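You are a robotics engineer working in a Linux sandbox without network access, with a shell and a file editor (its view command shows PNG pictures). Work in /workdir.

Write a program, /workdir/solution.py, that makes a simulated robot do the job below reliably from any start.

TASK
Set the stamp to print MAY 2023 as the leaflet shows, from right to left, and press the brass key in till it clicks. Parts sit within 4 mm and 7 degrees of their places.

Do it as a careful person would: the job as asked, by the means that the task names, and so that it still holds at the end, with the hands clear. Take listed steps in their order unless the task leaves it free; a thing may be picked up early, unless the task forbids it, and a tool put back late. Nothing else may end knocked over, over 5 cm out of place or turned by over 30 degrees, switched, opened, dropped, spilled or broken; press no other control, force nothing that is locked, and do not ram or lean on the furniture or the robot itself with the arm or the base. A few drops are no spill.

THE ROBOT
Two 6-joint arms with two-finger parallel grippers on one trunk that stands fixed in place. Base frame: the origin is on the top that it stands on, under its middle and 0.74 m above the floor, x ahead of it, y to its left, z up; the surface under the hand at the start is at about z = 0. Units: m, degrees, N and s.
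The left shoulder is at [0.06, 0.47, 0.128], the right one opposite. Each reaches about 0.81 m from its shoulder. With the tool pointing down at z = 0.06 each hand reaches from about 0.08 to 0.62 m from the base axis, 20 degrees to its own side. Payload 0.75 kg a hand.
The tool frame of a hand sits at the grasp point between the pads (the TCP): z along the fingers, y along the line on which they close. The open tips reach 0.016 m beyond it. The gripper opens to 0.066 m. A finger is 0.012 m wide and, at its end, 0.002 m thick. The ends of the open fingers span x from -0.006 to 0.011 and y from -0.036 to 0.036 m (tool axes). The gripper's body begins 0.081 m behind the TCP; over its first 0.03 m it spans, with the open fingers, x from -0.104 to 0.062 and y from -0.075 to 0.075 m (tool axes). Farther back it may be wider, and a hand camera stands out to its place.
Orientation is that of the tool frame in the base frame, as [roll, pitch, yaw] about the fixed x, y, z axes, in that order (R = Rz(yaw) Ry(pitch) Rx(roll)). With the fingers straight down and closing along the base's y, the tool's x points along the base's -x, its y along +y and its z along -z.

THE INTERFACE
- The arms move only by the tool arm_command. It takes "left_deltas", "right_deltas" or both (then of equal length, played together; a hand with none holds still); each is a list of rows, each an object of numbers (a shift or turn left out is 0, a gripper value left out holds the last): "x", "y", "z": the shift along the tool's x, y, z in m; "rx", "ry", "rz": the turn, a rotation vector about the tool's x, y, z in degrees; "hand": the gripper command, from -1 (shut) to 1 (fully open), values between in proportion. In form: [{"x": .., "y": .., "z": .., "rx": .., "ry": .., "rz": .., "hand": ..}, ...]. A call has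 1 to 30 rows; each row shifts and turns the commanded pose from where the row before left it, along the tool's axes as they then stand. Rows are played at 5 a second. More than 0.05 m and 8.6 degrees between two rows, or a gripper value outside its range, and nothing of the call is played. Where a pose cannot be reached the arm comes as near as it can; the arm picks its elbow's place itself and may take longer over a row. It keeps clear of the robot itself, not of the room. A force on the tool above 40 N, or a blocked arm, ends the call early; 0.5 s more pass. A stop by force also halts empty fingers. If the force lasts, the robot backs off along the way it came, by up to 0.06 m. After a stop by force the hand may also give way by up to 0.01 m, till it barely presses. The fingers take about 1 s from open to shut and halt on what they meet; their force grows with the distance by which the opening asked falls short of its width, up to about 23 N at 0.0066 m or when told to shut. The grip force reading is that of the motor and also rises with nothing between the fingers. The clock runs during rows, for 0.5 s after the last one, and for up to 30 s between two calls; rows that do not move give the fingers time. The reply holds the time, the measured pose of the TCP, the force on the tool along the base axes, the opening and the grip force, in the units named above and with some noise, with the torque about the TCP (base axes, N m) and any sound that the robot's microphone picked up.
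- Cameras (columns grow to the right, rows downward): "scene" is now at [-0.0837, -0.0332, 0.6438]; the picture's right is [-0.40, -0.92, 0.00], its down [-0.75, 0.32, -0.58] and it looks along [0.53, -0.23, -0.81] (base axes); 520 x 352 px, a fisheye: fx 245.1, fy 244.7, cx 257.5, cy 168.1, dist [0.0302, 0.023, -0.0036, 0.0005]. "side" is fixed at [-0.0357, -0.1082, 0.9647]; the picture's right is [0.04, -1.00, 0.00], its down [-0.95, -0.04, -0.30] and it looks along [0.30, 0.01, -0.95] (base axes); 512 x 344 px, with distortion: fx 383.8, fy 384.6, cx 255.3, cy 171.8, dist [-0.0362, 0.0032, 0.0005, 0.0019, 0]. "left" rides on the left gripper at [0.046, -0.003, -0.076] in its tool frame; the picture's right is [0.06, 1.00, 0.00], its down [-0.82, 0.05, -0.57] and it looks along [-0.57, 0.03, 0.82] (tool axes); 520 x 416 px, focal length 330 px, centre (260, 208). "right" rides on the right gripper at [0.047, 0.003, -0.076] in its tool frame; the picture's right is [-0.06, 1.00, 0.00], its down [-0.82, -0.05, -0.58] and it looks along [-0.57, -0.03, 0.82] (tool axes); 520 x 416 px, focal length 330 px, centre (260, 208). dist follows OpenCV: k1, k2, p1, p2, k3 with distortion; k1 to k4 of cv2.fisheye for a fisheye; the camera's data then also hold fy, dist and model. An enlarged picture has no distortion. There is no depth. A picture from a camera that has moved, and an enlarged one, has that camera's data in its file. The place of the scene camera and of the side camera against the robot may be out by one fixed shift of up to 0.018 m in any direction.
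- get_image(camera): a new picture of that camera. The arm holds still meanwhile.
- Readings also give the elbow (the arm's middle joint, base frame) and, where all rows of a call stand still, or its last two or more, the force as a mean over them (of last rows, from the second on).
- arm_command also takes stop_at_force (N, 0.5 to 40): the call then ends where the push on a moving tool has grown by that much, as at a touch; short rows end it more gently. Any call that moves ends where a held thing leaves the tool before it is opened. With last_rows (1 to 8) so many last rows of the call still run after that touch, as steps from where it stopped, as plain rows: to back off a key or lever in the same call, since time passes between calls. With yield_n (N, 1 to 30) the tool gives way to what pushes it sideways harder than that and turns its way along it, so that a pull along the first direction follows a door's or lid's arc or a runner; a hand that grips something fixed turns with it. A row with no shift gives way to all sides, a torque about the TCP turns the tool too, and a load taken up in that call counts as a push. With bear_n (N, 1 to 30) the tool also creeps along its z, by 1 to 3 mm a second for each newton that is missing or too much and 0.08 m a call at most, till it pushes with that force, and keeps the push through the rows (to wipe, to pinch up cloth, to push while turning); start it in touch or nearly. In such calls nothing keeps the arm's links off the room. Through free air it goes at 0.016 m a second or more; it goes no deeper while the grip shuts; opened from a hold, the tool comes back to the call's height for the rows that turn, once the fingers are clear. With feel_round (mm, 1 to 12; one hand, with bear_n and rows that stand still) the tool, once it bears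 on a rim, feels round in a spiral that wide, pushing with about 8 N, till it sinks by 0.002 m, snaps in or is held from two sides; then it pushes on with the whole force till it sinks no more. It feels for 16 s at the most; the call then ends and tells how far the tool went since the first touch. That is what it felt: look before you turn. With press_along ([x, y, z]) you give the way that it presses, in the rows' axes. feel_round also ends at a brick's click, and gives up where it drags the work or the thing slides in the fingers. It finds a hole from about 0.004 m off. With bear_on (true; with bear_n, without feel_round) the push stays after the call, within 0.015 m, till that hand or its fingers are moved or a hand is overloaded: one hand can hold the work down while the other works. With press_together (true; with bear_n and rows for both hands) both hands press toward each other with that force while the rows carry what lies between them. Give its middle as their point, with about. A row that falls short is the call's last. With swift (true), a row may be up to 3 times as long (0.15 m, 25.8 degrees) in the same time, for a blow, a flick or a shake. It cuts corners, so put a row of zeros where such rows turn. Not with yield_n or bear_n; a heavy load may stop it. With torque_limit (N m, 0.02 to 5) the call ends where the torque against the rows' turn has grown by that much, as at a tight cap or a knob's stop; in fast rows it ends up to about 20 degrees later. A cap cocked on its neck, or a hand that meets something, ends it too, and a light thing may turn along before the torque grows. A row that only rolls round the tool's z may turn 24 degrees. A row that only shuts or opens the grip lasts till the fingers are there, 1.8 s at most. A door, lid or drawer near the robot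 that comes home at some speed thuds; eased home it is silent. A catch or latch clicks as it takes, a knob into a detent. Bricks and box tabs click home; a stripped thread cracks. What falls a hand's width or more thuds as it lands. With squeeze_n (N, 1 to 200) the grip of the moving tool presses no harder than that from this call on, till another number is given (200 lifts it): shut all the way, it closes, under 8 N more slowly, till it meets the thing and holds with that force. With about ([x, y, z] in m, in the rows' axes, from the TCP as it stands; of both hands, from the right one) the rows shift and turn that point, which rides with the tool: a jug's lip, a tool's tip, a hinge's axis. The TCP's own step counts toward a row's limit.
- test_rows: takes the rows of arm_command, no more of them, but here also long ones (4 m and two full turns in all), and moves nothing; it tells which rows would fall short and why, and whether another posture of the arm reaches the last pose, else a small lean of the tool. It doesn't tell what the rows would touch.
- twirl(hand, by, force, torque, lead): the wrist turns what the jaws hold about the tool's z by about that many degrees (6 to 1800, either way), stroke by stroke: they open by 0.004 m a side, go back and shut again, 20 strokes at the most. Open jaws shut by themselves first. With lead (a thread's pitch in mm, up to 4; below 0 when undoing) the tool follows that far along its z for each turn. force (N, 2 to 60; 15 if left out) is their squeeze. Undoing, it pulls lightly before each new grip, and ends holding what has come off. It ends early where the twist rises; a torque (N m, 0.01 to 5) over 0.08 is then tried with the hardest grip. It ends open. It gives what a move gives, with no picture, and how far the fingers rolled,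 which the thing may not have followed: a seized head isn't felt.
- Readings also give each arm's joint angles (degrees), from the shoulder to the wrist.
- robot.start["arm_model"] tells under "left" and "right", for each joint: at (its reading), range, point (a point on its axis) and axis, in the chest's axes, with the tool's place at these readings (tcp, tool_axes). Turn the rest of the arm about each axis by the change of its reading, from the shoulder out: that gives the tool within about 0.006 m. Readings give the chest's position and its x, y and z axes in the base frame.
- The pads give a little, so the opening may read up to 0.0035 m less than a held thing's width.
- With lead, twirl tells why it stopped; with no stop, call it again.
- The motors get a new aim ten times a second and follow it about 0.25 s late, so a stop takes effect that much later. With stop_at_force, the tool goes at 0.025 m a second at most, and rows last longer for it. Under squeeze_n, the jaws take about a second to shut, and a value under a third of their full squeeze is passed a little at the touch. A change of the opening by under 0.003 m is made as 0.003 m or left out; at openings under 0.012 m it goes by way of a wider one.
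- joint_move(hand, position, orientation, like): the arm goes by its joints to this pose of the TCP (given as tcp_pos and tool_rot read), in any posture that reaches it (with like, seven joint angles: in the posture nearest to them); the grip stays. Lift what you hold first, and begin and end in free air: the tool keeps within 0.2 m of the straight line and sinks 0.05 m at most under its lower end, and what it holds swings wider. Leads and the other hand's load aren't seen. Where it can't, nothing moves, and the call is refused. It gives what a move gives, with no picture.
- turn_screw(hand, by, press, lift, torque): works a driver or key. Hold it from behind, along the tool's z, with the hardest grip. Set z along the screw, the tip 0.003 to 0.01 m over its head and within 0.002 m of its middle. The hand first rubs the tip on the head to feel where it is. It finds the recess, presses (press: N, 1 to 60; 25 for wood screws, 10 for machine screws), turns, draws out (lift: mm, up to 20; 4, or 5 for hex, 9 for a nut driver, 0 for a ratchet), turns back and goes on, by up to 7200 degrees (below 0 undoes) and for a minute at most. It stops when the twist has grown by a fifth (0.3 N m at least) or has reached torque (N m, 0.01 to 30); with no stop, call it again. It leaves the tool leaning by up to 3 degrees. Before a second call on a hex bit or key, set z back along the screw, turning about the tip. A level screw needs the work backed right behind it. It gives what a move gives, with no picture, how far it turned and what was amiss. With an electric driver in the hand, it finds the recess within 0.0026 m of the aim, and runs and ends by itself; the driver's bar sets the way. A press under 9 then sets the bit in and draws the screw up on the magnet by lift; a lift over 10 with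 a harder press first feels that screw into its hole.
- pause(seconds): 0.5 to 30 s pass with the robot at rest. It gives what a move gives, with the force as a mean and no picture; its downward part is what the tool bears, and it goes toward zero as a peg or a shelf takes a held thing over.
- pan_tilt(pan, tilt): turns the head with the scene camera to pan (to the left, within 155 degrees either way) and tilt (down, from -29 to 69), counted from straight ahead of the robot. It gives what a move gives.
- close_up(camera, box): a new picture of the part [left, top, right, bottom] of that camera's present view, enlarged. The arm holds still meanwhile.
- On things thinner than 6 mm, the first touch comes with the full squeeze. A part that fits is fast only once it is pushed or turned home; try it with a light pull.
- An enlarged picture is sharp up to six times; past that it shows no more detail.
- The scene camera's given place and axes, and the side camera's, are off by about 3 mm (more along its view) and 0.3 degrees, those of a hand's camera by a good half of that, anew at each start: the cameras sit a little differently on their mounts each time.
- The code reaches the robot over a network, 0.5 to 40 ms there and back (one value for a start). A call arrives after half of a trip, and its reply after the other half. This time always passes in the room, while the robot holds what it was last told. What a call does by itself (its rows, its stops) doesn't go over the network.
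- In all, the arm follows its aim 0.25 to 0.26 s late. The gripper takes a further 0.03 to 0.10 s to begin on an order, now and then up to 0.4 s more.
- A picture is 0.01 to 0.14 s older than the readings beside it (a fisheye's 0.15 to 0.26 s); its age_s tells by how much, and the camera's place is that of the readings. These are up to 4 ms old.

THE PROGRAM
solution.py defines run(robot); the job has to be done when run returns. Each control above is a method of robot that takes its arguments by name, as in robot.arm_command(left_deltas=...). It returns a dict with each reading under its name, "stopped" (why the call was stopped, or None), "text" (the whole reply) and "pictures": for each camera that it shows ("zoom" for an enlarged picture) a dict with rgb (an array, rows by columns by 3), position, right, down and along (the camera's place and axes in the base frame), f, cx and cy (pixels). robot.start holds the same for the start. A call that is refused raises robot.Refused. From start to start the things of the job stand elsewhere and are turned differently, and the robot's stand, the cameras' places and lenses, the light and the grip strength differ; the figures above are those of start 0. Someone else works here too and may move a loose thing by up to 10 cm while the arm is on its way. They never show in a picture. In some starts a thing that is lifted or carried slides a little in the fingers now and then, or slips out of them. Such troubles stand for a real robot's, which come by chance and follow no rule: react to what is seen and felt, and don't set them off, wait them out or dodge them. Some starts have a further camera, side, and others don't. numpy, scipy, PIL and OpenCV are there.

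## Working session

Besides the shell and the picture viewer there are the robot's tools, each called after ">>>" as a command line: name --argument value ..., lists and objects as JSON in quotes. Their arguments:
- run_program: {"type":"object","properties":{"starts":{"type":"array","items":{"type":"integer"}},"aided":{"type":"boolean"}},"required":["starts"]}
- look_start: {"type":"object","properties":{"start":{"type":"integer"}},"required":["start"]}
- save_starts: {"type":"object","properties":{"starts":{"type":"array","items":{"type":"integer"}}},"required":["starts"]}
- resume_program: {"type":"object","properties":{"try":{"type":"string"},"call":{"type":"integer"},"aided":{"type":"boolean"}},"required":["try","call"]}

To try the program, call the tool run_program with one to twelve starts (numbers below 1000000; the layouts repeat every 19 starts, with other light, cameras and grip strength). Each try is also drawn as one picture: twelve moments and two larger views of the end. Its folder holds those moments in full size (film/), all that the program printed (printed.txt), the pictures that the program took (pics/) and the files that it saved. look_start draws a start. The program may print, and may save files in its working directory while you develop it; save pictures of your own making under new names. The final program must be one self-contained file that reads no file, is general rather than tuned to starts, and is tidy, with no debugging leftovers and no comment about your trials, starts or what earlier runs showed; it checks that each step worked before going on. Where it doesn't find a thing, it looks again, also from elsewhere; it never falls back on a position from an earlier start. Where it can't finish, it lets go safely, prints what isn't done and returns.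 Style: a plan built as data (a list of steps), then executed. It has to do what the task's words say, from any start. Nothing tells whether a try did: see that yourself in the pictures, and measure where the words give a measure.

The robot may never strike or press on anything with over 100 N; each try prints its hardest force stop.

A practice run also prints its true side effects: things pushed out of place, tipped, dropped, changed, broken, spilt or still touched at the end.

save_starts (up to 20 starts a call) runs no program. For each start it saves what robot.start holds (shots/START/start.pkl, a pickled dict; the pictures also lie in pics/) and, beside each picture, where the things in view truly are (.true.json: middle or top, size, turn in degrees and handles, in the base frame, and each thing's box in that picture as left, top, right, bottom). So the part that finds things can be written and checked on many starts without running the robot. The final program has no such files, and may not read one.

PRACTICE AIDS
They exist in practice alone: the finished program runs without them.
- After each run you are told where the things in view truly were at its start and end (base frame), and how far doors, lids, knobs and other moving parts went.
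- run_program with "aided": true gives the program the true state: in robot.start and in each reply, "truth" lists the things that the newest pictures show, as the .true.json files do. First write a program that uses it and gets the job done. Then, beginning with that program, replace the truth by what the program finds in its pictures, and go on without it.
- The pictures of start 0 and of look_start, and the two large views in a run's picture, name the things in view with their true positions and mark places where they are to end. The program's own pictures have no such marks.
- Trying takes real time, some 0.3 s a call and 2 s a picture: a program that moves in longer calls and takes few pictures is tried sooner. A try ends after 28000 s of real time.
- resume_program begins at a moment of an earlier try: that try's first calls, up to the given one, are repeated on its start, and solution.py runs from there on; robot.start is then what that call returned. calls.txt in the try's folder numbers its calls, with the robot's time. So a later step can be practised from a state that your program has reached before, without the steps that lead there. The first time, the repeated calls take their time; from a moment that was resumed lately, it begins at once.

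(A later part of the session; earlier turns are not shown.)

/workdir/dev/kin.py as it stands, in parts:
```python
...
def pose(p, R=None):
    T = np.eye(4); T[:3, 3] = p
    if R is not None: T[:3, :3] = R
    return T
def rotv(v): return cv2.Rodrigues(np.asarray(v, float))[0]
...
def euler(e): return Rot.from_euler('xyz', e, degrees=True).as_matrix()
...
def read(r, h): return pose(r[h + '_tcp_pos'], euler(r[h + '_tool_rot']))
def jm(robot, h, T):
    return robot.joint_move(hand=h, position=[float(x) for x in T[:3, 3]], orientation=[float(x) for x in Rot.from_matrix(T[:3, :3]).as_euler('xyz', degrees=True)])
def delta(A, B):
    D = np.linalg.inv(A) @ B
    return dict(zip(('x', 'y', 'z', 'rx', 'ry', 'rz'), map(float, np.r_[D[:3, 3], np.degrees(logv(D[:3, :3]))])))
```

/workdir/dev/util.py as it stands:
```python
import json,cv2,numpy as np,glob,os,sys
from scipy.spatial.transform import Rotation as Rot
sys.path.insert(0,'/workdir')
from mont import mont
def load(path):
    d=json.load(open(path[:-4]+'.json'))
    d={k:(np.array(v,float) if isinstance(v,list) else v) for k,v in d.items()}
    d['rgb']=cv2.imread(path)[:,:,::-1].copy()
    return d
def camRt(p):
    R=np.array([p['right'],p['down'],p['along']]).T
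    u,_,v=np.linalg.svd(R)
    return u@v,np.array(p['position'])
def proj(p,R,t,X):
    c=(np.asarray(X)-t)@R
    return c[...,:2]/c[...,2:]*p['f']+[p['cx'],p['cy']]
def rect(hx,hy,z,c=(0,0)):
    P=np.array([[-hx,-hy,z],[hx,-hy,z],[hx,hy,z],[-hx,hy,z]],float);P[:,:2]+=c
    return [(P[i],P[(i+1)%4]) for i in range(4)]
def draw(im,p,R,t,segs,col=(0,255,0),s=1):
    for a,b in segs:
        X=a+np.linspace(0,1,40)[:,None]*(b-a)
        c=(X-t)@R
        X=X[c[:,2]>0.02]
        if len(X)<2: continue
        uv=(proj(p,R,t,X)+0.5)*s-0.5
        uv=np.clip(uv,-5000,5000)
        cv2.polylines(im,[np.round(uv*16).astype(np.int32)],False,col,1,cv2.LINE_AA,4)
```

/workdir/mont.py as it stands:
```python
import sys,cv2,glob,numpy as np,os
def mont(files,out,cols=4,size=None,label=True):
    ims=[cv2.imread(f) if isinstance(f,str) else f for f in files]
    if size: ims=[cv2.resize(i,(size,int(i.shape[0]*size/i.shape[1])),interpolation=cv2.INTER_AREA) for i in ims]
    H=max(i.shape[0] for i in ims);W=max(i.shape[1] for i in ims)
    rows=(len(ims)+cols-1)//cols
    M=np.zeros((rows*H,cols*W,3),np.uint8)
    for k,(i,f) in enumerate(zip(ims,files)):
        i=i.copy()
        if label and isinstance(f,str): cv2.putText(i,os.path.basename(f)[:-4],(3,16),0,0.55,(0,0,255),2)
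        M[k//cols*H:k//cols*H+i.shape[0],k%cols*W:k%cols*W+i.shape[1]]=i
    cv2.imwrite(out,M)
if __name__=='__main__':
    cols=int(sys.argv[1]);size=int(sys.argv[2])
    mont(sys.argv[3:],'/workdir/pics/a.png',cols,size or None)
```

>>> run_program --starts '[14,17,2]' --aided true

```text
start 14: the program crashed; ended at 4 s after 4 calls; force stops 0; side effects: none; picture: runs/009_start14/film.png
truly, at the start (base frame, m): letter m block middle [0.301, -0.086, 0.027], turned 62.0 degrees; letter a block middle [0.375, -0.2, 0.01], turned 113.0 degrees; letter y block middle [0.088, -0.039, 0.008], turned 119.0 degrees; blank spacer middle [0.272, 0.027, 0.025], turned 97.0 degrees; figure two block middle [0.278, -0.362, 0.007], turned 110.0 degrees; figure zero block middle [0.361, -0.153, 0.007], turned 146.0 degrees; figure two block middle [0.104, 0.107, 0.007], turned -84.0 degrees; figure three block middle [0.378, 0.082, 0.01], turned 96.0 degrees; locking key middle [0.193, -0.387, 0.007], turned -17.0 degrees; cloth middle [0.336, 0.675, 0.019], its own corners [[0.415, 0.665, 0.001], [0.371, 0.584, 0.003], [0.228, 0.609, 0.022], [0.36, 0.732, 0.003]], 23% lying open; letter j block middle [0.29, -0.255, 0.027], turned -89.0 degrees; letter n block middle [0.23, -0.255, 0.027], turned -91.0 degrees; ink pad block middle [0.16, 0.672, 0.013], turned -90.0 degrees; figure four block middle [0.23, 0.16, 0.027], turned -92.0 degrees; red ink pad lid middle [0.075, 0.597, 0.008], turned -73.0 degrees; letter u block middle [0.17, 0.16, 0.027], turned -87.0 degrees
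truly, at the end (base frame, m): letter m block middle [0.301, -0.086, 0.027], turned 62.0 degrees; letter a block middle [0.375, -0.2, 0.01], turned 113.0 degrees; letter y block middle [0.088, -0.039, 0.008], turned 119.0 degrees; blank spacer middle [0.272, 0.027, 0.025], turned 97.0 degrees; figure two block middle [0.278, -0.362, 0.007], turned 110.0 degrees; figure zero block middle [0.361, -0.153, 0.007], turned 146.0 degrees; figure two block middle [0.104, 0.107, 0.007], turned -84.0 degrees; figure three block middle [0.378, 0.082, 0.01], turned 96.0 degrees; locking key middle [0.193, -0.387, 0.007], turned -17.0 degrees; letter j block middle [0.29, -0.255, 0.027], turned -89.0 degrees; letter n block middle [0.23, -0.255, 0.027], turned -91.0 degrees; cloth middle [0.336, 0.675, 0.019], its own corners [[0.415, 0.665, 0.001], [0.371, 0.584, 0.003], [0.228, 0.609, 0.022], [0.36, 0.732, 0.003]], 23% lying open; red ink pad lid middle [0.075, 0.597, 0.008], turned -73.0 degrees; ink pad block middle [0.16, 0.672, 0.013], turned -90.0 degrees; figure four block middle [0.23, 0.16, 0.027], turned -92.0 degrees; letter u block middle [0.17, 0.16, 0.027], turned -87.0 degrees
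Traceback (most recent call last):
  File "solution.py", line 57, in run
    S=np.array([t for t in T.values() if 'slate' in t['name']][0]['centre']); H=S-[0.03,0,0]
               ~~~~~~~~~~~~~~~~~~~~~~~~~~~~~~~~~~~~~~~~~~~~~~~^^^
IndexError: list index out of range

start 17: the program crashed; ended at 4 s after 4 calls; force stops 0; side effects: none; picture: runs/009_start17/film.png
truly, at the start (base frame, m): letter m block middle [0.3, 0.041, 0.027], turned -180.0 degrees; letter a block middle [0.093, -0.021, 0.01], turned 82.0 degrees; letter y block middle [0.353, -0.082, 0.01], turned -174.0 degrees; blank spacer middle [0.275, -0.005, 0.025], turned 25.0 degrees; figure two block middle [0.19, -0.32, 0.01], turned 105.0 degrees; figure zero block middle [0.375, -0.187, 0.01], turned 82.0 degrees; figure two block middle [0.16, -0.149, 0.027], turned -48.0 degrees; figure three block middle [0.184, -0.222, 0.027], turned -141.0 degrees; locking key middle [0.128, -0.287, 0.021], turned -102.0 degrees; letter j block middle [0.29, -0.205, 0.027], turned -89.0 degrees; letter n block middle [0.23, -0.205, 0.027], turned -91.0 degrees; cloth middle [0.336, 0.725, 0.019], its own corners [[0.415, 0.715, 0.001], [0.371, 0.634, 0.003], [0.228, 0.659, 0.022], [0.36, 0.782, 0.003]], 23% lying open; figure four block middle [0.23, 0.21, 0.027], turned -92.0 degrees; stamp leaflet middle [0.505, -0.03, 0.133], turned -87.0 degrees; type holder middle [0.2, -0.025, 0.03], turned -90.0 degrees; typesetting slate middle [0.23, -0.025, 0.011], turned -90.0 degrees
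truly, at the end (base frame, m): letter m block middle [0.3, 0.041, 0.027], turned -180.0 degrees; letter a block middle [0.093, -0.021, 0.01], turned 82.0 degrees; letter y block middle [0.353, -0.082, 0.01], turned -174.0 degrees; blank spacer middle [0.275, -0.005, 0.025], turned 25.0 degrees; figure two block middle [0.19, -0.32, 0.01], turned 105.0 degrees; figure zero block middle [0.375, -0.187, 0.01], turned 82.0 degrees; figure two block middle [0.16, -0.149, 0.027], turned -48.0 degrees; figure three block middle [0.184, -0.222, 0.027], turned -141.0 degrees; locking key middle [0.128, -0.287, 0.021], turned -102.0 degrees; letter j block middle [0.29, -0.205, 0.027], turned -89.0 degrees; figure four block middle [0.23, 0.21, 0.027], turned -92.0 degrees; letter n block middle [0.23, -0.205, 0.027], turned -91.0 degrees; letter u block middle [0.17, 0.21, 0.027], turned -87.0 degrees; cloth middle [0.336, 0.725, 0.019], its own corners [[0.415, 0.715, 0.001], [0.371, 0.634, 0.003], [0.228, 0.659, 0.022], [0.36, 0.782, 0.003]], 23% lying open; red ink pad lid middle [0.075, 0.647, 0.008], turned -73.0 degrees; ink pad block middle [0.16, 0.722, 0.013], turned -90.0 degrees
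Traceback (most recent call last):
  File "solution.py", line 57, in run
    S=np.array([t for t in T.values() if 'slate' in t['name']][0]['centre']); H=S-[0.03,0,0]
               ~~~~~~~~~~~~~~~~~~~~~~~~~~~~~~~~~~~~~~~~~~~~~~~^^^
IndexError: list index out of range

start 2: the program crashed; ended at 5 s after 4 calls; force stops 0; side effects: none; picture: runs/009_start2/film.png
truly, at the start (base frame, m): letter m block middle [0.365, -0.089, 0.027], turned -43.0 degrees; letter a block middle [0.19, 0.231, 0.009], turned -80.0 degrees; letter y block middle [0.398, -0.051, 0.027], turned -171.0 degrees; blank spacer middle [0.266, 0.262, 0.005], turned 177.0 degrees; figure two block middle [0.189, -0.126, 0.013], turned 41.0 degrees; figure zero block middle [0.433, 0.027, 0.027], turned 161.0 degrees; figure two block middle [0.254, -0.117, 0.027], turned -75.0 degrees; figure three block middle [0.222, -0.188, 0.027], turned 67.0 degrees; locking key middle [0.308, -0.126, 0.021], turned -61.0 degrees; letter j block middle [0.39, -0.205, 0.027], turned -89.0 degrees; letter n block middle [0.33, -0.205, 0.027], turned -91.0 degrees; type holder middle [0.3, -0.025, 0.03], turned -90.0 degrees; typesetting slate middle [0.33, -0.025, 0.011], turned -90.0 degrees; letter u block middle [0.27, 0.21, 0.027], turned -88.0 degrees; figure four block middle [0.33, 0.21, 0.027], turned -92.0 degrees; stamp leaflet middle [0.598, 0.011, 0.133], turned -91.0 degrees
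truly, at the end (base frame, m): letter m block middle [0.365, -0.089, 0.027], turned -43.0 degrees; letter a block middle [0.19, 0.231, 0.009], turned -80.0 degrees; letter y block middle [0.398, -0.051, 0.027], turned -171.0 degrees; blank spacer middle [0.266, 0.262, 0.005], turned 177.0 degrees; figure two block middle [0.189, -0.126, 0.013], turned 41.0 degrees; figure zero block middle [0.433, 0.027, 0.027], turned 161.0 degrees; figure two block middle [0.254, -0.117, 0.027], turned -75.0 degrees; figure three block middle [0.222, -0.188, 0.027], turned 67.0 degrees; locking key middle [0.308, -0.126, 0.021], turned -61.0 degrees; letter u block middle [0.27, 0.21, 0.027], turned -88.0 degrees; figure four block middle [0.33, 0.21, 0.027], turned -92.0 degrees; letter n block middle [0.33, -0.205, 0.027], turned -91.0 degrees; red ink pad lid middle [0.175, 0.647, 0.008], turned -73.0 degrees; letter j block middle [0.39, -0.205, 0.027], turned -89.0 degrees; ink pad block middle [0.26, 0.722, 0.013], turned -90.0 degrees; blue ink pad lid middle [0.175, 0.722, 0.008], turned -88.0 degrees
Traceback (most recent call last):
  File "solution.py", line 57, in run
    S=np.array([t for t in T.values() if 'slate' in t['name']][0]['centre']); H=S-[0.03,0,0]
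               ~~~~~~~~~~~~~~~~~~~~~~~~~~~~~~~~~~~~~~~~~~~~~~~^^^
IndexError: list index out of range
```

```bash
cd /workdir; ls runs/009*; python3 mont.py 4 0 $(ls runs/009_start14/pics/*zoom.png | head -8)
```

```text
runs/009_start14:
calls.txt
film
film.png
pics
printed.txt
solution.py

runs/009_start17:
calls.txt
film
film.png
pics
printed.txt
solution.py

runs/009_start2:
calls.txt
film
film.png
pics
printed.txt
solution.pyls: cannot access 'runs/009_start14/pics/*zoom.png': No such file or directory
Traceback (most recent call last):
  File "/workdir/mont.py", line 15, in <module>
    mont(sys.argv[3:],'/workdir/pics/a.png',cols,size or None)
    ~~~~^^^^^^^^^^^^^^^^^^^^^^^^^^^^^^^^^^^^^^^^^^^^^^^^^^^^^^
  File "/workdir/mont.py", line 5, in mont
    H=max(i.shape[0] for i in ims);W=max(i.shape[1] for i in ims)
ValueError: max() iterable argument is empty
```

View /workdir/pics/a.png

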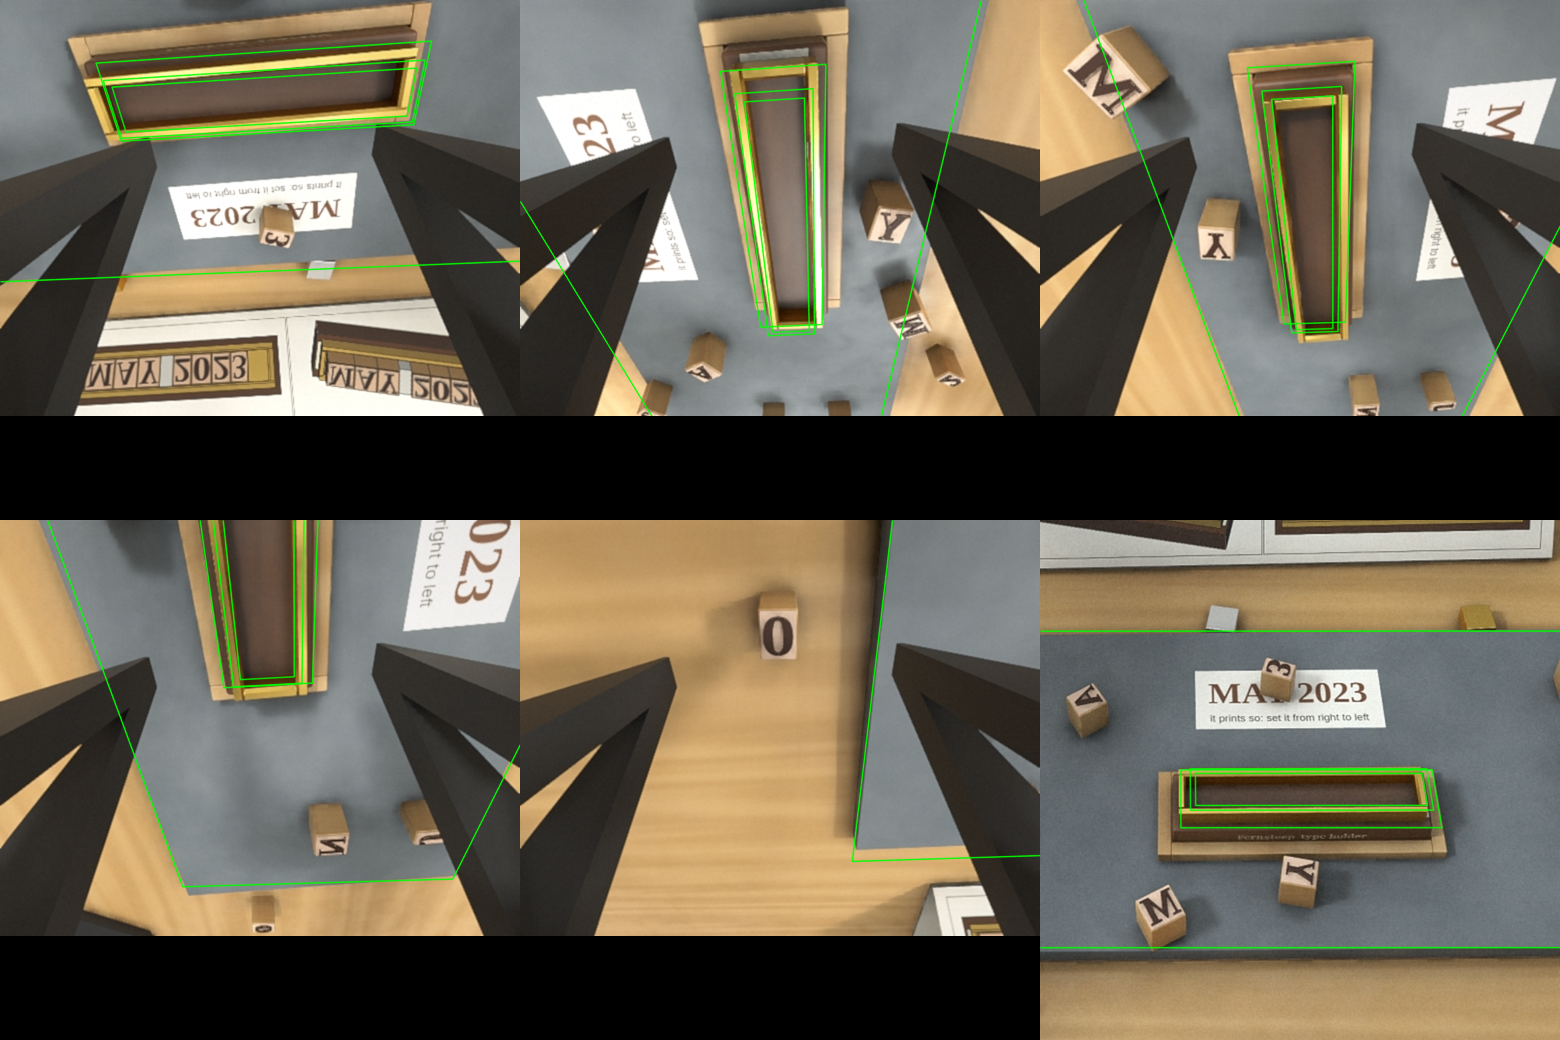

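```bash
cd /workdir; python3 - <<'E'
s=open('dev/e2.py').read()
s=s.replace("S=np.array([t for t in T.values() if 'slate' in t['name']][0]['centre'])","S=np.array([t for t in T.values() if 'four' in t['name']][0]['centre'])-[0,0.235,0]")
open('dev/e2.py','w').write(s)
E
cat dev/kin.py dev/e2.py > solution.py
```

```text
(no output)
```

>>> run_program --starts '[14,17,2]' --aided true

```text
start 14: the program ran to its end; ended at 59 s after 79 calls; force stops 0; side effects: none; picture: runs/010_start14/film.png
truly, at the start (base frame, m): letter m block middle [0.301, -0.086, 0.027], turned 62.0 degrees; letter a block middle [0.375, -0.2, 0.01], turned 113.0 degrees; letter y block middle [0.088, -0.039, 0.008], turned 119.0 degrees; blank spacer middle [0.272, 0.027, 0.025], turned 97.0 degrees; figure two block middle [0.278, -0.362, 0.007], turned 110.0 degrees; figure zero block middle [0.361, -0.153, 0.007], turned 146.0 degrees; figure two block middle [0.104, 0.107, 0.007], turned -84.0 degrees; figure three block middle [0.378, 0.082, 0.01], turned 96.0 degrees; locking key middle [0.193, -0.387, 0.007], turned -17.0 degrees; cloth middle [0.336, 0.675, 0.019], its own corners [[0.415, 0.665, 0.001], [0.371, 0.584, 0.003], [0.228, 0.609, 0.022], [0.36, 0.732, 0.003]], 23% lying open; letter j block middle [0.29, -0.255, 0.027], turned -89.0 degrees; letter n block middle [0.23, -0.255, 0.027], turned -91.0 degrees; ink pad block middle [0.16, 0.672, 0.013], turned -90.0 degrees; figure four block middle [0.23, 0.16, 0.027], turned -92.0 degrees; red ink pad lid middle [0.075, 0.597, 0.008], turned -73.0 degrees; letter u block middle [0.17, 0.16, 0.027], turned -87.0 degrees
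truly, at the end (base frame, m): letter m block middle [0.262, -0.018, 0.027], turned 61.0 degrees; letter a block middle [0.375, -0.2, 0.01], turned 113.0 degrees; letter y block middle [0.088, -0.039, 0.008], turned 119.0 degrees; blank spacer middle [0.272, 0.027, 0.025], turned 97.0 degrees; figure two block middle [0.278, -0.362, 0.007], turned 110.0 degrees; figure zero block middle [0.361, -0.153, 0.007], turned 146.0 degrees; figure two block middle [0.104, 0.107, 0.007], turned -84.0 degrees; figure three block middle [0.378, 0.082, 0.01], turned 96.0 degrees; locking key middle [0.193, -0.387, 0.007], turned -17.0 degrees; letter j block middle [0.29, -0.255, 0.027], turned -89.0 degrees; letter n block middle [0.23, -0.255, 0.027], turned -91.0 degrees; cloth middle [0.336, 0.675, 0.019], its own corners [[0.415, 0.665, 0.001], [0.371, 0.584, 0.003], [0.228, 0.609, 0.022], [0.36, 0.732, 0.003]], 23% lying open; red ink pad lid middle [0.075, 0.597, 0.008], turned -73.0 degrees; figure four block middle [0.23, 0.16, 0.027], turned -92.0 degrees; ink pad block middle [0.16, 0.672, 0.013], turned -90.0 degrees; letter u block middle [0.17, 0.16, 0.027], turned -87.0 degrees
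letter y block 299.0 it found no way there; nothing moved
letter y block 209.0 it found no way there; nothing moved
letter y block 389.0 it found no way there; nothing moved
letter y block 119.0 it found no way there; nothing moved
figure two block 96.0 it found no way there; nothing moved
figure two block 186.0 it found no way there; nothing moved
figure two block 6.0 it found no way there; nothing moved
figure two block -84.0 it found no way there; nothing moved

start 17: the program ran to its end; ended at 61 s after 81 calls; force stops 0; side effects: none; picture: runs/010_start17/film.png
truly, at the start (base frame, m): letter m block middle [0.3, 0.041, 0.027], turned -180.0 degrees; letter a block middle [0.093, -0.021, 0.01], turned 82.0 degrees; letter y block middle [0.353, -0.082, 0.01], turned -174.0 degrees; blank spacer middle [0.275, -0.005, 0.025], turned 25.0 degrees; figure two block middle [0.19, -0.32, 0.01], turned 105.0 degrees; figure zero block middle [0.375, -0.187, 0.01], turned 82.0 degrees; figure two block middle [0.16, -0.149, 0.027], turned -48.0 degrees; figure three block middle [0.184, -0.222, 0.027], turned -141.0 degrees; locking key middle [0.128, -0.287, 0.021], turned -102.0 degrees; letter j block middle [0.29, -0.205, 0.027], turned -89.0 degrees; letter n block middle [0.23, -0.205, 0.027], turned -91.0 degrees; cloth middle [0.336, 0.725, 0.019], its own corners [[0.415, 0.715, 0.001], [0.371, 0.634, 0.003], [0.228, 0.659, 0.022], [0.36, 0.782, 0.003]], 23% lying open; figure four block middle [0.23, 0.21, 0.027], turned -92.0 degrees; stamp leaflet middle [0.505, -0.03, 0.133], turned -87.0 degrees; type holder middle [0.2, -0.025, 0.03], turned -90.0 degrees; typesetting slate middle [0.23, -0.025, 0.011], turned -90.0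 degrees
truly, at the end (base frame, m): letter m block middle [0.3, 0.041, 0.027], turned -180.0 degrees; letter a block middle [0.093, -0.021, 0.01], turned 82.0 degrees; letter y block middle [0.353, -0.082, 0.01], turned -174.0 degrees; blank spacer middle [0.275, -0.005, 0.025], turned 25.0 degrees; figure two block middle [0.19, -0.32, 0.01], turned 105.0 degrees; figure zero block middle [0.375, -0.187, 0.01], turned 82.0 degrees; figure two block middle [0.16, -0.149, 0.027], turned -48.0 degrees; figure three block middle [0.184, -0.222, 0.027], turned -141.0 degrees; locking key middle [0.128, -0.287, 0.021], turned -102.0 degrees; letter j block middle [0.29, -0.205, 0.027], turned -89.0 degrees; figure four block middle [0.23, 0.21, 0.027], turned -92.0 degrees; letter n block middle [0.23, -0.205, 0.027], turned -91.0 degrees; letter u block middle [0.17, 0.21, 0.027], turned -87.0 degrees; cloth middle [0.336, 0.725, 0.019], its own corners [[0.415, 0.715, 0.001], [0.371, 0.634, 0.003], [0.228, 0.659, 0.022], [0.36, 0.782, 0.003]], 23% lying open; red ink pad lid middle [0.075, 0.647, 0.008], turned -73.0 degrees; ink pad block middle [0.16, 0.722, 0.013], turned -90.0 degrees
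letter a block 262.0 it found no way there; nothing moved
letter a block 352.0 it found no way there; nothing moved
letter a block 172.0 it found no way there; nothing moved
letter a block 82.0 it found no way there; nothing moved

start 2: the program ran to its end; ended at 61 s after 81 calls; force stops 0; side effects: none; picture: runs/010_start2/film.png
truly, at the start (base frame, m): letter m block middle [0.365, -0.089, 0.027], turned -43.0 degrees; letter a block middle [0.19, 0.231, 0.009], turned -80.0 degrees; letter y block middle [0.398, -0.051, 0.027], turned -171.0 degrees; blank spacer middle [0.266, 0.262, 0.005], turned 177.0 degrees; figure two block middle [0.189, -0.126, 0.013], turned 41.0 degrees; figure zero block middle [0.433, 0.027, 0.027], turned 161.0 degrees; figure two block middle [0.254, -0.117, 0.027], turned -75.0 degrees; figure three block middle [0.222, -0.188, 0.027], turned 67.0 degrees; locking key middle [0.308, -0.126, 0.021], turned -61.0 degrees; letter j block middle [0.39, -0.205, 0.027], turned -89.0 degrees; letter n block middle [0.33, -0.205, 0.027], turned -91.0 degrees; type holder middle [0.3, -0.025, 0.03], turned -90.0 degrees; typesetting slate middle [0.33, -0.025, 0.011], turned -90.0 degrees; letter u block middle [0.27, 0.21, 0.027], turned -88.0 degrees; figure four block middle [0.33, 0.21, 0.027], turned -92.0 degrees; stamp leaflet middle [0.598, 0.011, 0.133], turned -91.0 degrees
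truly, at the end (base frame, m): letter m block middle [0.365, -0.089, 0.027], turned -43.0 degrees; letter a block middle [0.19, 0.231, 0.009], turned -80.0 degrees; letter y block middle [0.398, -0.051, 0.027], turned -171.0 degrees; blank spacer middle [0.266, 0.262, 0.005], turned 177.0 degrees; figure two block middle [0.189, -0.126, 0.013], turned 41.0 degrees; figure zero block middle [0.433, 0.027, 0.027], turned 161.0 degrees; figure two block middle [0.254, -0.117, 0.027], turned -75.0 degrees; figure three block middle [0.222, -0.188, 0.027], turned 67.0 degrees; locking key middle [0.308, -0.126, 0.021], turned -61.0 degrees; letter u block middle [0.27, 0.21, 0.027], turned -88.0 degrees; figure four block middle [0.33, 0.21, 0.027], turned -92.0 degrees; red ink pad lid middle [0.175, 0.647, 0.008], turned -73.0 degrees; letter n block middle [0.33, -0.205, 0.027], turned -91.0 degrees; letter j block middle [0.39, -0.205, 0.027], turned -89.0 degrees; ink pad block middle [0.26, 0.722, 0.013], turned -90.0 degrees; blue ink pad lid middle [0.175, 0.722, 0.008], turned -88.0 degrees
figure zero block 251.0 it found no way there; nothing moved
figure zero block 341.0 it found no way there; nothing moved
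figure zero block 431.0 it found no way there; nothing moved
figure zero block 161.0 it found no way there; nothing moved
```

```bash
cd /workdir; cat runs/010*/printed.txt; python3 mont.py 4 0 $(ls runs/010_start14/pics/*zoom.png | head -8)
```

```text
letter y block 299.0 it found no way there; nothing moved
letter y block 209.0 it found no way there; nothing moved
letter y block 389.0 it found no way there; nothing moved
letter y block 119.0 it found no way there; nothing moved
figure two block 96.0 it found no way there; nothing moved
figure two block 186.0 it found no way there; nothing moved
figure two block 6.0 it found no way there; nothing moved
figure two block -84.0 it found no way there; nothing moved
letter a block 262.0 it found no way there; nothing moved
letter a block 352.0 it found no way there; nothing moved
letter a block 172.0 it found no way there; nothing moved
letter a block 82.0 it found no way there; nothing moved
figure zero block 251.0 it found no way there; nothing moved
figure zero block 341.0 it found no way there; nothing moved
figure zero block 431.0 it found no way there; nothing moved
figure zero block 161.0 it found no way there; nothing moved
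```

View /workdir/pics/a.png

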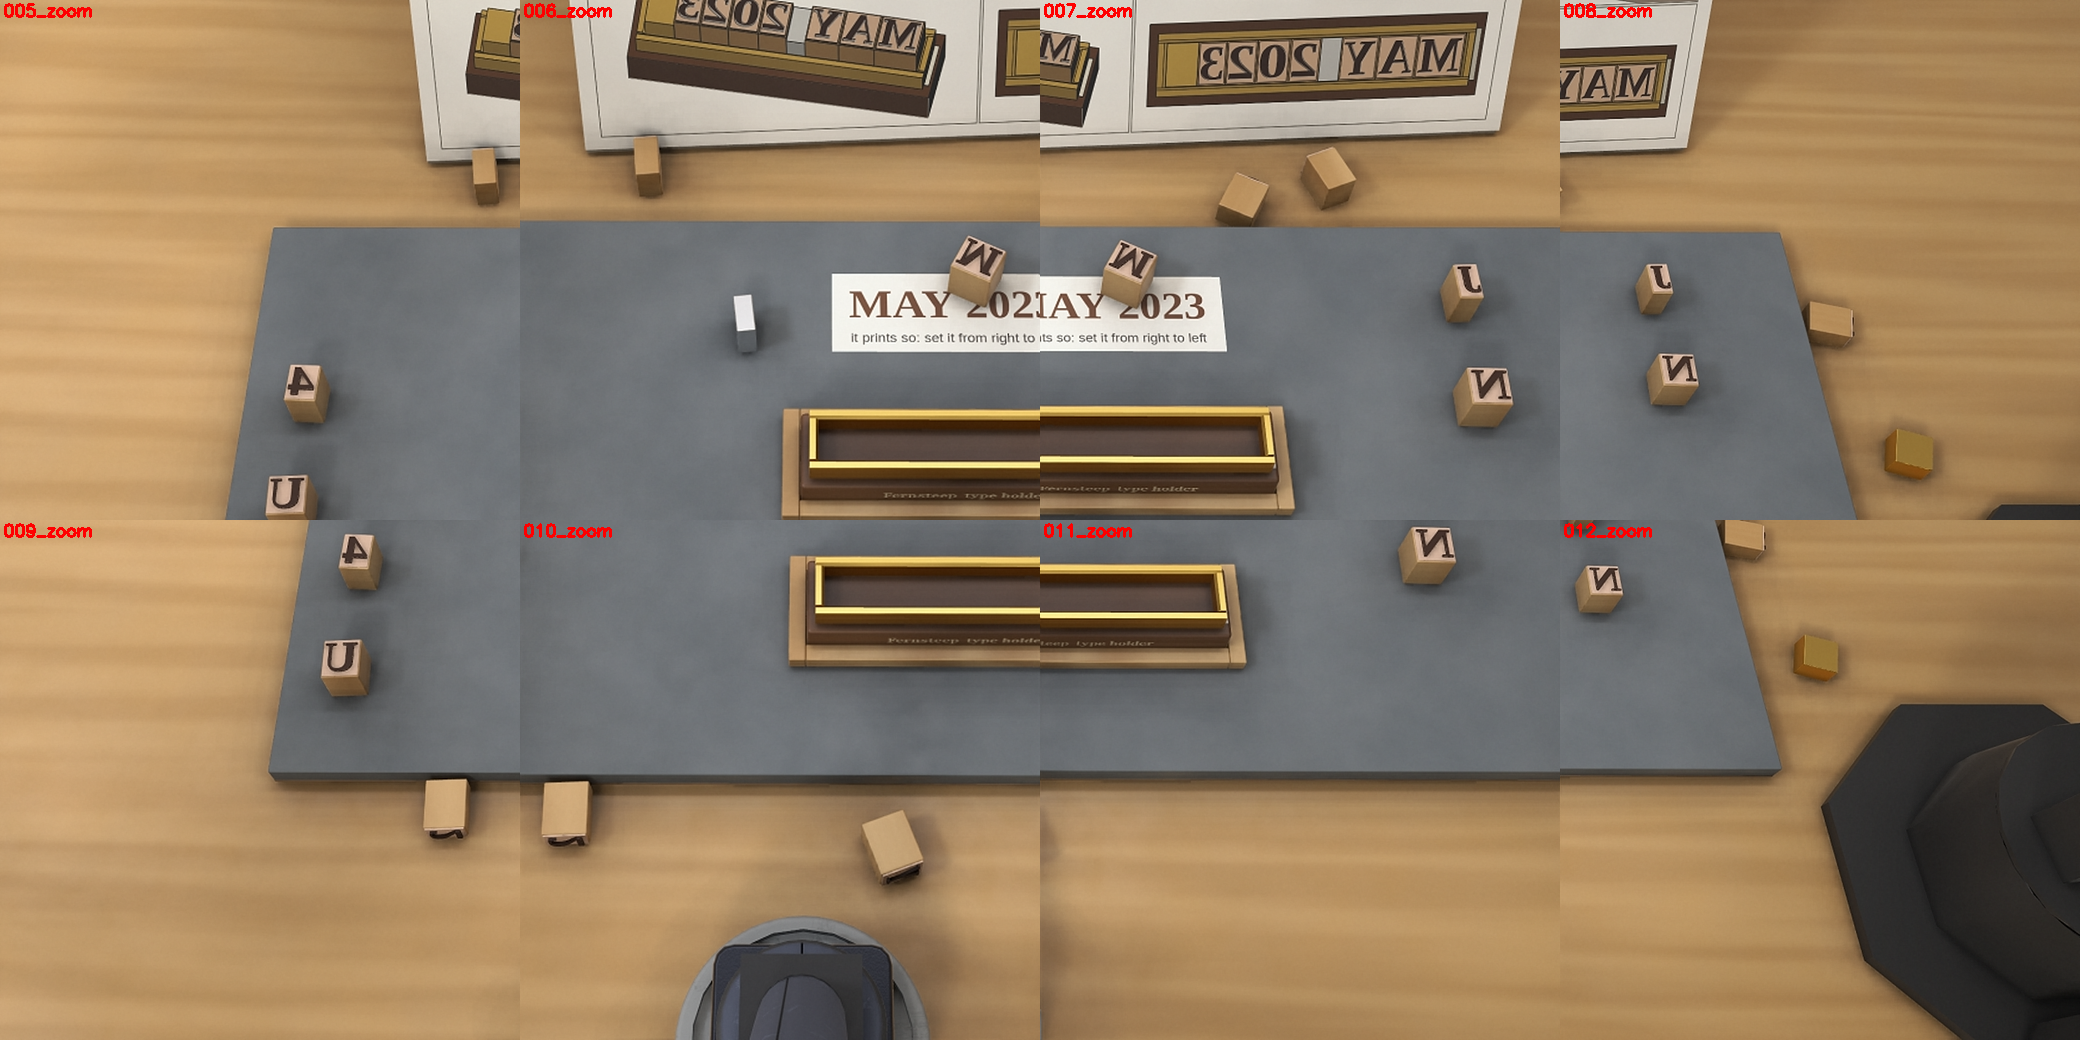

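```bash
cd /workdir; cat >> dev/util.py <<'E'
import pickle
def data(run):
    d=pickle.load(open(f'/workdir/runs/{run}/data.pkl','rb'))
    for e in d['D']: e['pic']['rgb']=cv2.imdecode(e['pic']['rgb'],1)
    return d
def bgr(p): return p['rgb'][:,:,::-1].copy()
E
cd dev; python3 - <<'E'
from util import *
ims=[]
for run in ('010_start14','010_start17'):
    for e in data(run)['D']:
        if e['tag']=='part_zoom' and e['thing']['tilt']:
            im=bgr(e['pic']); cv2.putText(im,e['thing']['name'],(5,25),0,0.9,(0,0,255),2); ims.append(im)
mont(ims,'/workdir/pics/a.png',5,390)
E
```

```text
(no output)
```

View /workdir/pics/a.png

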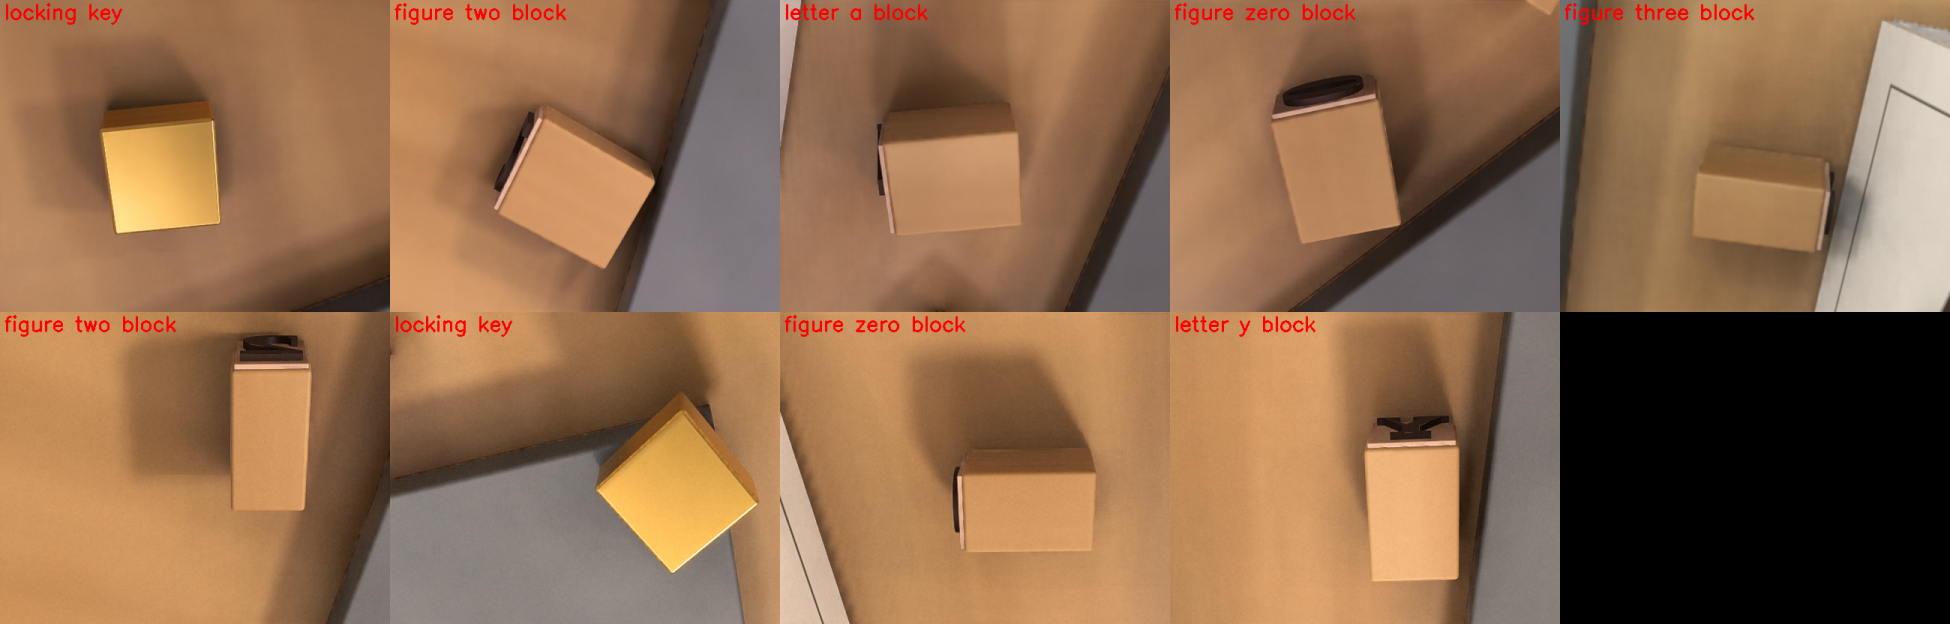

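```bash
cd /workdir
cat > dev/e3.py <<'E'
def run(robot):
    import time
    robot.joint_move(hand='left',position=[0.28,0.44,0.27],orientation=[180,0,180])
    T0=pose([0.22,-0.15,0.15],euler([180,0,180]))
    r=jm(robot,'right',T0)
    out=[];k=0
    for p in ([0.088,-0.039,0.02],[0.12,-0.03,0.02],[0.15,0.0,0.02],[0.085,-0.1,0.02],[0.085,-0.31,0.02],[0.19,-0.387,0.02]):
      print(p)
      for lean in (0,15,30,45):
        s=''
        for yaw in range(-180,180,30):
            away=np.array([p[0],p[1]-0.05,0]) if p[1]>-0.2 else np.array([p[0]-0.06,p[1]+0.47,0]); away/=np.linalg.norm(away)
            R=rotv(np.cross([0,0,1],away)*np.radians(lean))@euler([180,0,yaw])
            T=pose(p,R);Tm=pose([0.22,-0.15,0.15],R)
            r=robot.test_rows(right_deltas=[delta(T0,Tm),delta(Tm,T)])
            if k<3 or (k<30 and k%6==0): print(r['text'],[x for x in r.keys()])
            k+=1
            out.append((p,lean,yaw,r['text']))
    pickle.dump(out,open('log.pkl','wb'))
E
cat dev/kin.py dev/e3.py > solution.py
```

```text
(no output)
```

>>> run_program --starts '[14]' --aided true

```text
start 14: the program ran to its end; ended at 14 s after 290 calls; force stops 0; side effects: none; picture: runs/011_start14/film.png
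truly, at the start (base frame, m): letter m block middle [0.301, -0.086, 0.027], turned 62.0 degrees; letter a block middle [0.375, -0.2, 0.01], turned 113.0 degrees; letter y block middle [0.088, -0.039, 0.008], turned 119.0 degrees; blank spacer middle [0.272, 0.027, 0.025], turned 97.0 degrees; figure two block middle [0.278, -0.362, 0.007], turned 110.0 degrees; figure zero block middle [0.361, -0.153, 0.007], turned 146.0 degrees; figure two block middle [0.104, 0.107, 0.007], turned -84.0 degrees; figure three block middle [0.378, 0.082, 0.01], turned 96.0 degrees; locking key middle [0.193, -0.387, 0.007], turned -17.0 degrees; cloth middle [0.336, 0.675, 0.019], its own corners [[0.415, 0.665, 0.001], [0.371, 0.584, 0.003], [0.228, 0.609, 0.022], [0.36, 0.732, 0.003]], 23% lying open; letter j block middle [0.29, -0.255, 0.027], turned -89.0 degrees; letter n block middle [0.23, -0.255, 0.027], turned -91.0 degrees; ink pad block middle [0.16, 0.672, 0.013], turned -90.0 degrees; figure four block middle [0.23, 0.16, 0.027], turned -92.0 degrees; red ink pad lid middle [0.075, 0.597, 0.008], turned -73.0 degrees; letter u block middle [0.17, 0.16, 0.027], turned -87.0 degrees
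truly, at the end (base frame, m): letter m block middle [0.301, -0.086, 0.027], turned 62.0 degrees; letter a block middle [0.375, -0.2, 0.01], turned 113.0 degrees; letter y block middle [0.088, -0.039, 0.008], turned 119.0 degrees; blank spacer middle [0.272, 0.027, 0.025], turned 97.0 degrees; figure two block middle [0.278, -0.362, 0.007], turned 110.0 degrees; figure zero block middle [0.361, -0.153, 0.007], turned 146.0 degrees; figure two block middle [0.104, 0.107, 0.007], turned -84.0 degrees; figure three block middle [0.378, 0.082, 0.01], turned 96.0 degrees; locking key middle [0.193, -0.387, 0.007], turned -17.0 degrees; type holder middle [0.2, -0.075, 0.03], turned -90.0 degrees; letter n block middle [0.23, -0.255, 0.027], turned -91.0 degrees; typesetting slate middle [0.23, -0.075, 0.011], turned -90.0 degrees; letter j block middle [0.29, -0.255, 0.027], turned -89.0 degrees; stamp leaflet middle [0.498, -0.089, 0.133], turned -87.0 degrees; figure four block middle [0.23, 0.16, 0.027], turned -92.0 degrees; letter u block middle [0.17, 0.16, 0.027], turned -87.0 degrees
[0.088, -0.039, 0.02]
right hand would fall short: row 2 (row 2: the arm would meet the robot's body; short by 0.099 m and 0.0 degrees; no clear posture reaches the last pose from here; it does with the tool turned by [0.0, 30.0, 0.0] degrees about the base axes) ['stopped', 'text', 'right hand would fall short', 'truth', 'pictures']
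right hand would fall short: row 2 (row 2: the arm would meet the robot's body; short by 0.1 m and 0.0 degrees; no clear posture reaches the last pose from here; it does with the tool turned by [-15.0, 26.0, 0.0] degrees about the base axes) ['stopped', 'text', 'right hand would fall short', 'truth', 'pictures']
right hand would fall short: row 2 (row 2: the arm would meet the robot's body; short by 0.099 m and 0.0 degrees; no clear posture reaches the last pose from here; it does with the tool turned by [-8.0, 29.0, 0.0] degrees about the base axes) ['stopped', 'text', 'right hand would fall short', 'truth', 'pictures']
right hand would fall short: row 1, 2 (row 1: joint 6 at its end (1 is at the shoulder); short by 0.001 m and 68.0 degrees; no clear posture reaches the last pose from here; it does with the tool turned by [0.0, 30.0, 0.0] degrees about the base axes) ['stopped', 'text', 'right hand would fall short', 'truth', 'pictures']
right hand would fall short: row 2 (row 2: the arm would meet the robot's body; short by 0.038 m and 0.0 degrees; no clear posture reaches the last pose from here; it does with the tool turned by [0.0, 15.0, 3.0] degrees about the base axes) ['stopped', 'text', 'right hand would fall short', 'truth', 'pictures']
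right hand would fall short: row 1, 2 (row 1: joint 6 at its end (1 is at the shoulder); short by 0.001 m and 57.0 degrees; no clear posture reaches the last pose from here; it does with the tool turned by [0.0, 15.0, 3.0] degrees about the base axes) ['stopped', 'text', 'right hand would fall short', 'truth', 'pictures']
every row is in reach ['stopped', 'text', 'every row is in reach', 'truth', 'pictures']
[0.12, -0.03, 0.02]
[0.15, 0.0, 0.02]
[0.085, -0.1, 0.02]
[0.085, -0.31, 0.02]
[0.19, -0.387, 0.02]
```

```bash
cd /workdir; python3 - <<'E'
import pickle,re
L=pickle.load(open('runs/011_start14/log.pkl','rb'))
cur=None
print('yaw      ',' '.join('%5d'%y for y in range(-180,180,30)))
for i in range(0,len(L),12):
    row=L[i:i+12]
    if row[0][0]!=cur: cur=row[0][0];print(cur)
    o=[]
    for p,lean,yaw,t in row:
        if 'every' in t: o.append('   ok')
        elif 'joint' in t: o.append('   j'+re.search(r'joint (\d)',t).group(1))
        else:
            m=re.search(r'short by ([\d.]+)',t); o.append('%s%4d'%('b' if 'body' in t else '?',float(m.group(1))*1000))
    print('  lean %2d'%row[0][1],' '.join(o))
print(set(re.sub(r'[-\d.]+','N',t)[:110] for *_,t in L))
E
```

```text
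yaw        -180  -150  -120   -90   -60   -30     0    30    60    90   120   150
[0.088, -0.039, 0.02]
  lean  0 b  99 b 100 b  99 b  98 b 106 b  97    j6    j6    j6 b  98 b  99 b 100
  lean 15 b  38 b  39 b  37 b  39 b  41 b  40    j6    j6    j6 b  39 b  37 b  39
  lean 30    ok    ok    ok    ok    ok    ok    j6    j6    ok    ok    ok    ok
  lean 45    ok    ok    ok    ok    ok    ok    j6    ok    ok    ok    ok    ok
[0.12, -0.03, 0.02]
  lean  0 b  67 b  69 b  67 b  68 b  73 b  67    j6    j6    j6 b  68 b  67 b  69
  lean 15    ok    ok    ok    ok    ok    ok    j6    j6    j6    ok    ok    ok
  lean 30    ok    ok    ok    ok    ok    ok    j6    j6    ok    ok    ok    ok
  lean 45    ok    ok    ok    ok    ok    ok    j6    j6    ok    ok    ok    ok
[0.15, 0.0, 0.02]
  lean  0 b  38 b  41 b  39 b  41 b  46 b  40    j6    j6    j6 b  41 b  39 b  41
  lean 15    ok    ok    ok    ok    ok    ok    j6    j6    j6    ok    ok    ok
  lean 30    ok    ok    ok    ok    ok    ok    j6    j6    ok    ok    ok    ok
  lean 45    ok    ok    ok    ok    ok    ok    j6    j6    ok    ok    ok    ok
[0.085, -0.1, 0.02]
  lean  0 b  82 b  81 b  81 b  81 b  88 b  79    j6    j6    j6 b  81 b  81 b  81
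  lean 15 b  33 b  34 b  34 b  35 b  38 b  33    j6    j6    j6 b  35 b  34 b  34
  lean 30    ok    ok    ok    ok    ok    ok    j6    j6    ok    ok    ok    ok
  lean 45    ok    ok    ok    ok    ok    ok    j6    ok    ok    ok    ok    ok
[0.085, -0.31, 0.02]
  lean  0 b  27 b  31 b  29 b  36 b  40 b  30    j6    j6    j6 b  36 b  29 b  32
  lean 15 b  38 b  42 b  42 b  46 b  45 b  40    j6    j6    j6 b  46 b  42 b  42
  lean 30 b  51 b  52 b  51 b  52 b  56 b  47    j6    j6    j6 b  52 b  49 b  52
  lean 45 b  59 b  56 b  57 b  63 b  65 b  56    j6    j6    j6 b  63 b  57 b  56
[0.19, -0.387, 0.02]
  lean  0 b  30    ok b   7 b  33 b  43 b  44    j6    j6    j6 b  32 b  41 b  42
  lean 15    ok    ok    ok b  14 b  18 b  26    j6    j6    j6 b  15 b  16 b  22
  lean 30    ok    ok    ok    ok    ok    ok    j6    j6    ok    ok    ok    ok
  lean 45    ok    ok    ok    ok    ok    ok    j6    j6    ok    ok    ok    ok
{'every row is in reach', "right hand would fall short: row N (row N: the arm would meet the robot's body; short by N m and N degrees; no", 'right hand would fall short: row N (row N: joint N at its end (N is at the shoulder); short by N m and N degre', 'right hand would fall short: row N, N (row N: joint N at its end (N is at the shoulder); short by N m and N de'}
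```

```bash
cd /workdir; cat > dev/e3.py <<'E'
def run(robot):
    import re
    robot.joint_move(hand='left',position=[0.28,0.44,0.27],orientation=[180,0,180])
    T0=pose([0.3,-0.25,0.15],euler([180,0,180]))
    r=jm(robot,'right',T0)
    out=[]
    for lx,ly,yaw in ((0,0,-90),(0,0,-150),(25,0,-90),(-25,0,-90),(0,15,-90),(0,30,-90),(0,-20,-90),(45,0,-90)):
      R=rotv([np.radians(lx),np.radians(ly),0])@euler([180,0,yaw])
      for z in ((0.02,0.06,0.12,0.2) if (lx,ly,yaw)==(0,0,-90) else (0.02,0.1)):
        for y in (0.1,0.05,0,-0.05,-0.1,-0.15,-0.2,-0.25,-0.3,-0.35,-0.4):
            Tm=pose([0.24 if y>-0.3 else 0.32,y,z],R);T=pose([0.0,y,z],R)
            r=robot.test_rows(right_deltas=[delta(T0,Tm),delta(Tm,T)])
            out.append((lx,ly,yaw,z,y,R,r['text']))
    pickle.dump((out,{k:v for k,v in robot.start.items() if k!='pictures'}),open('log.pkl','wb'))
E
cat dev/kin.py dev/e3.py > solution.py
```

```text
(no output)
```

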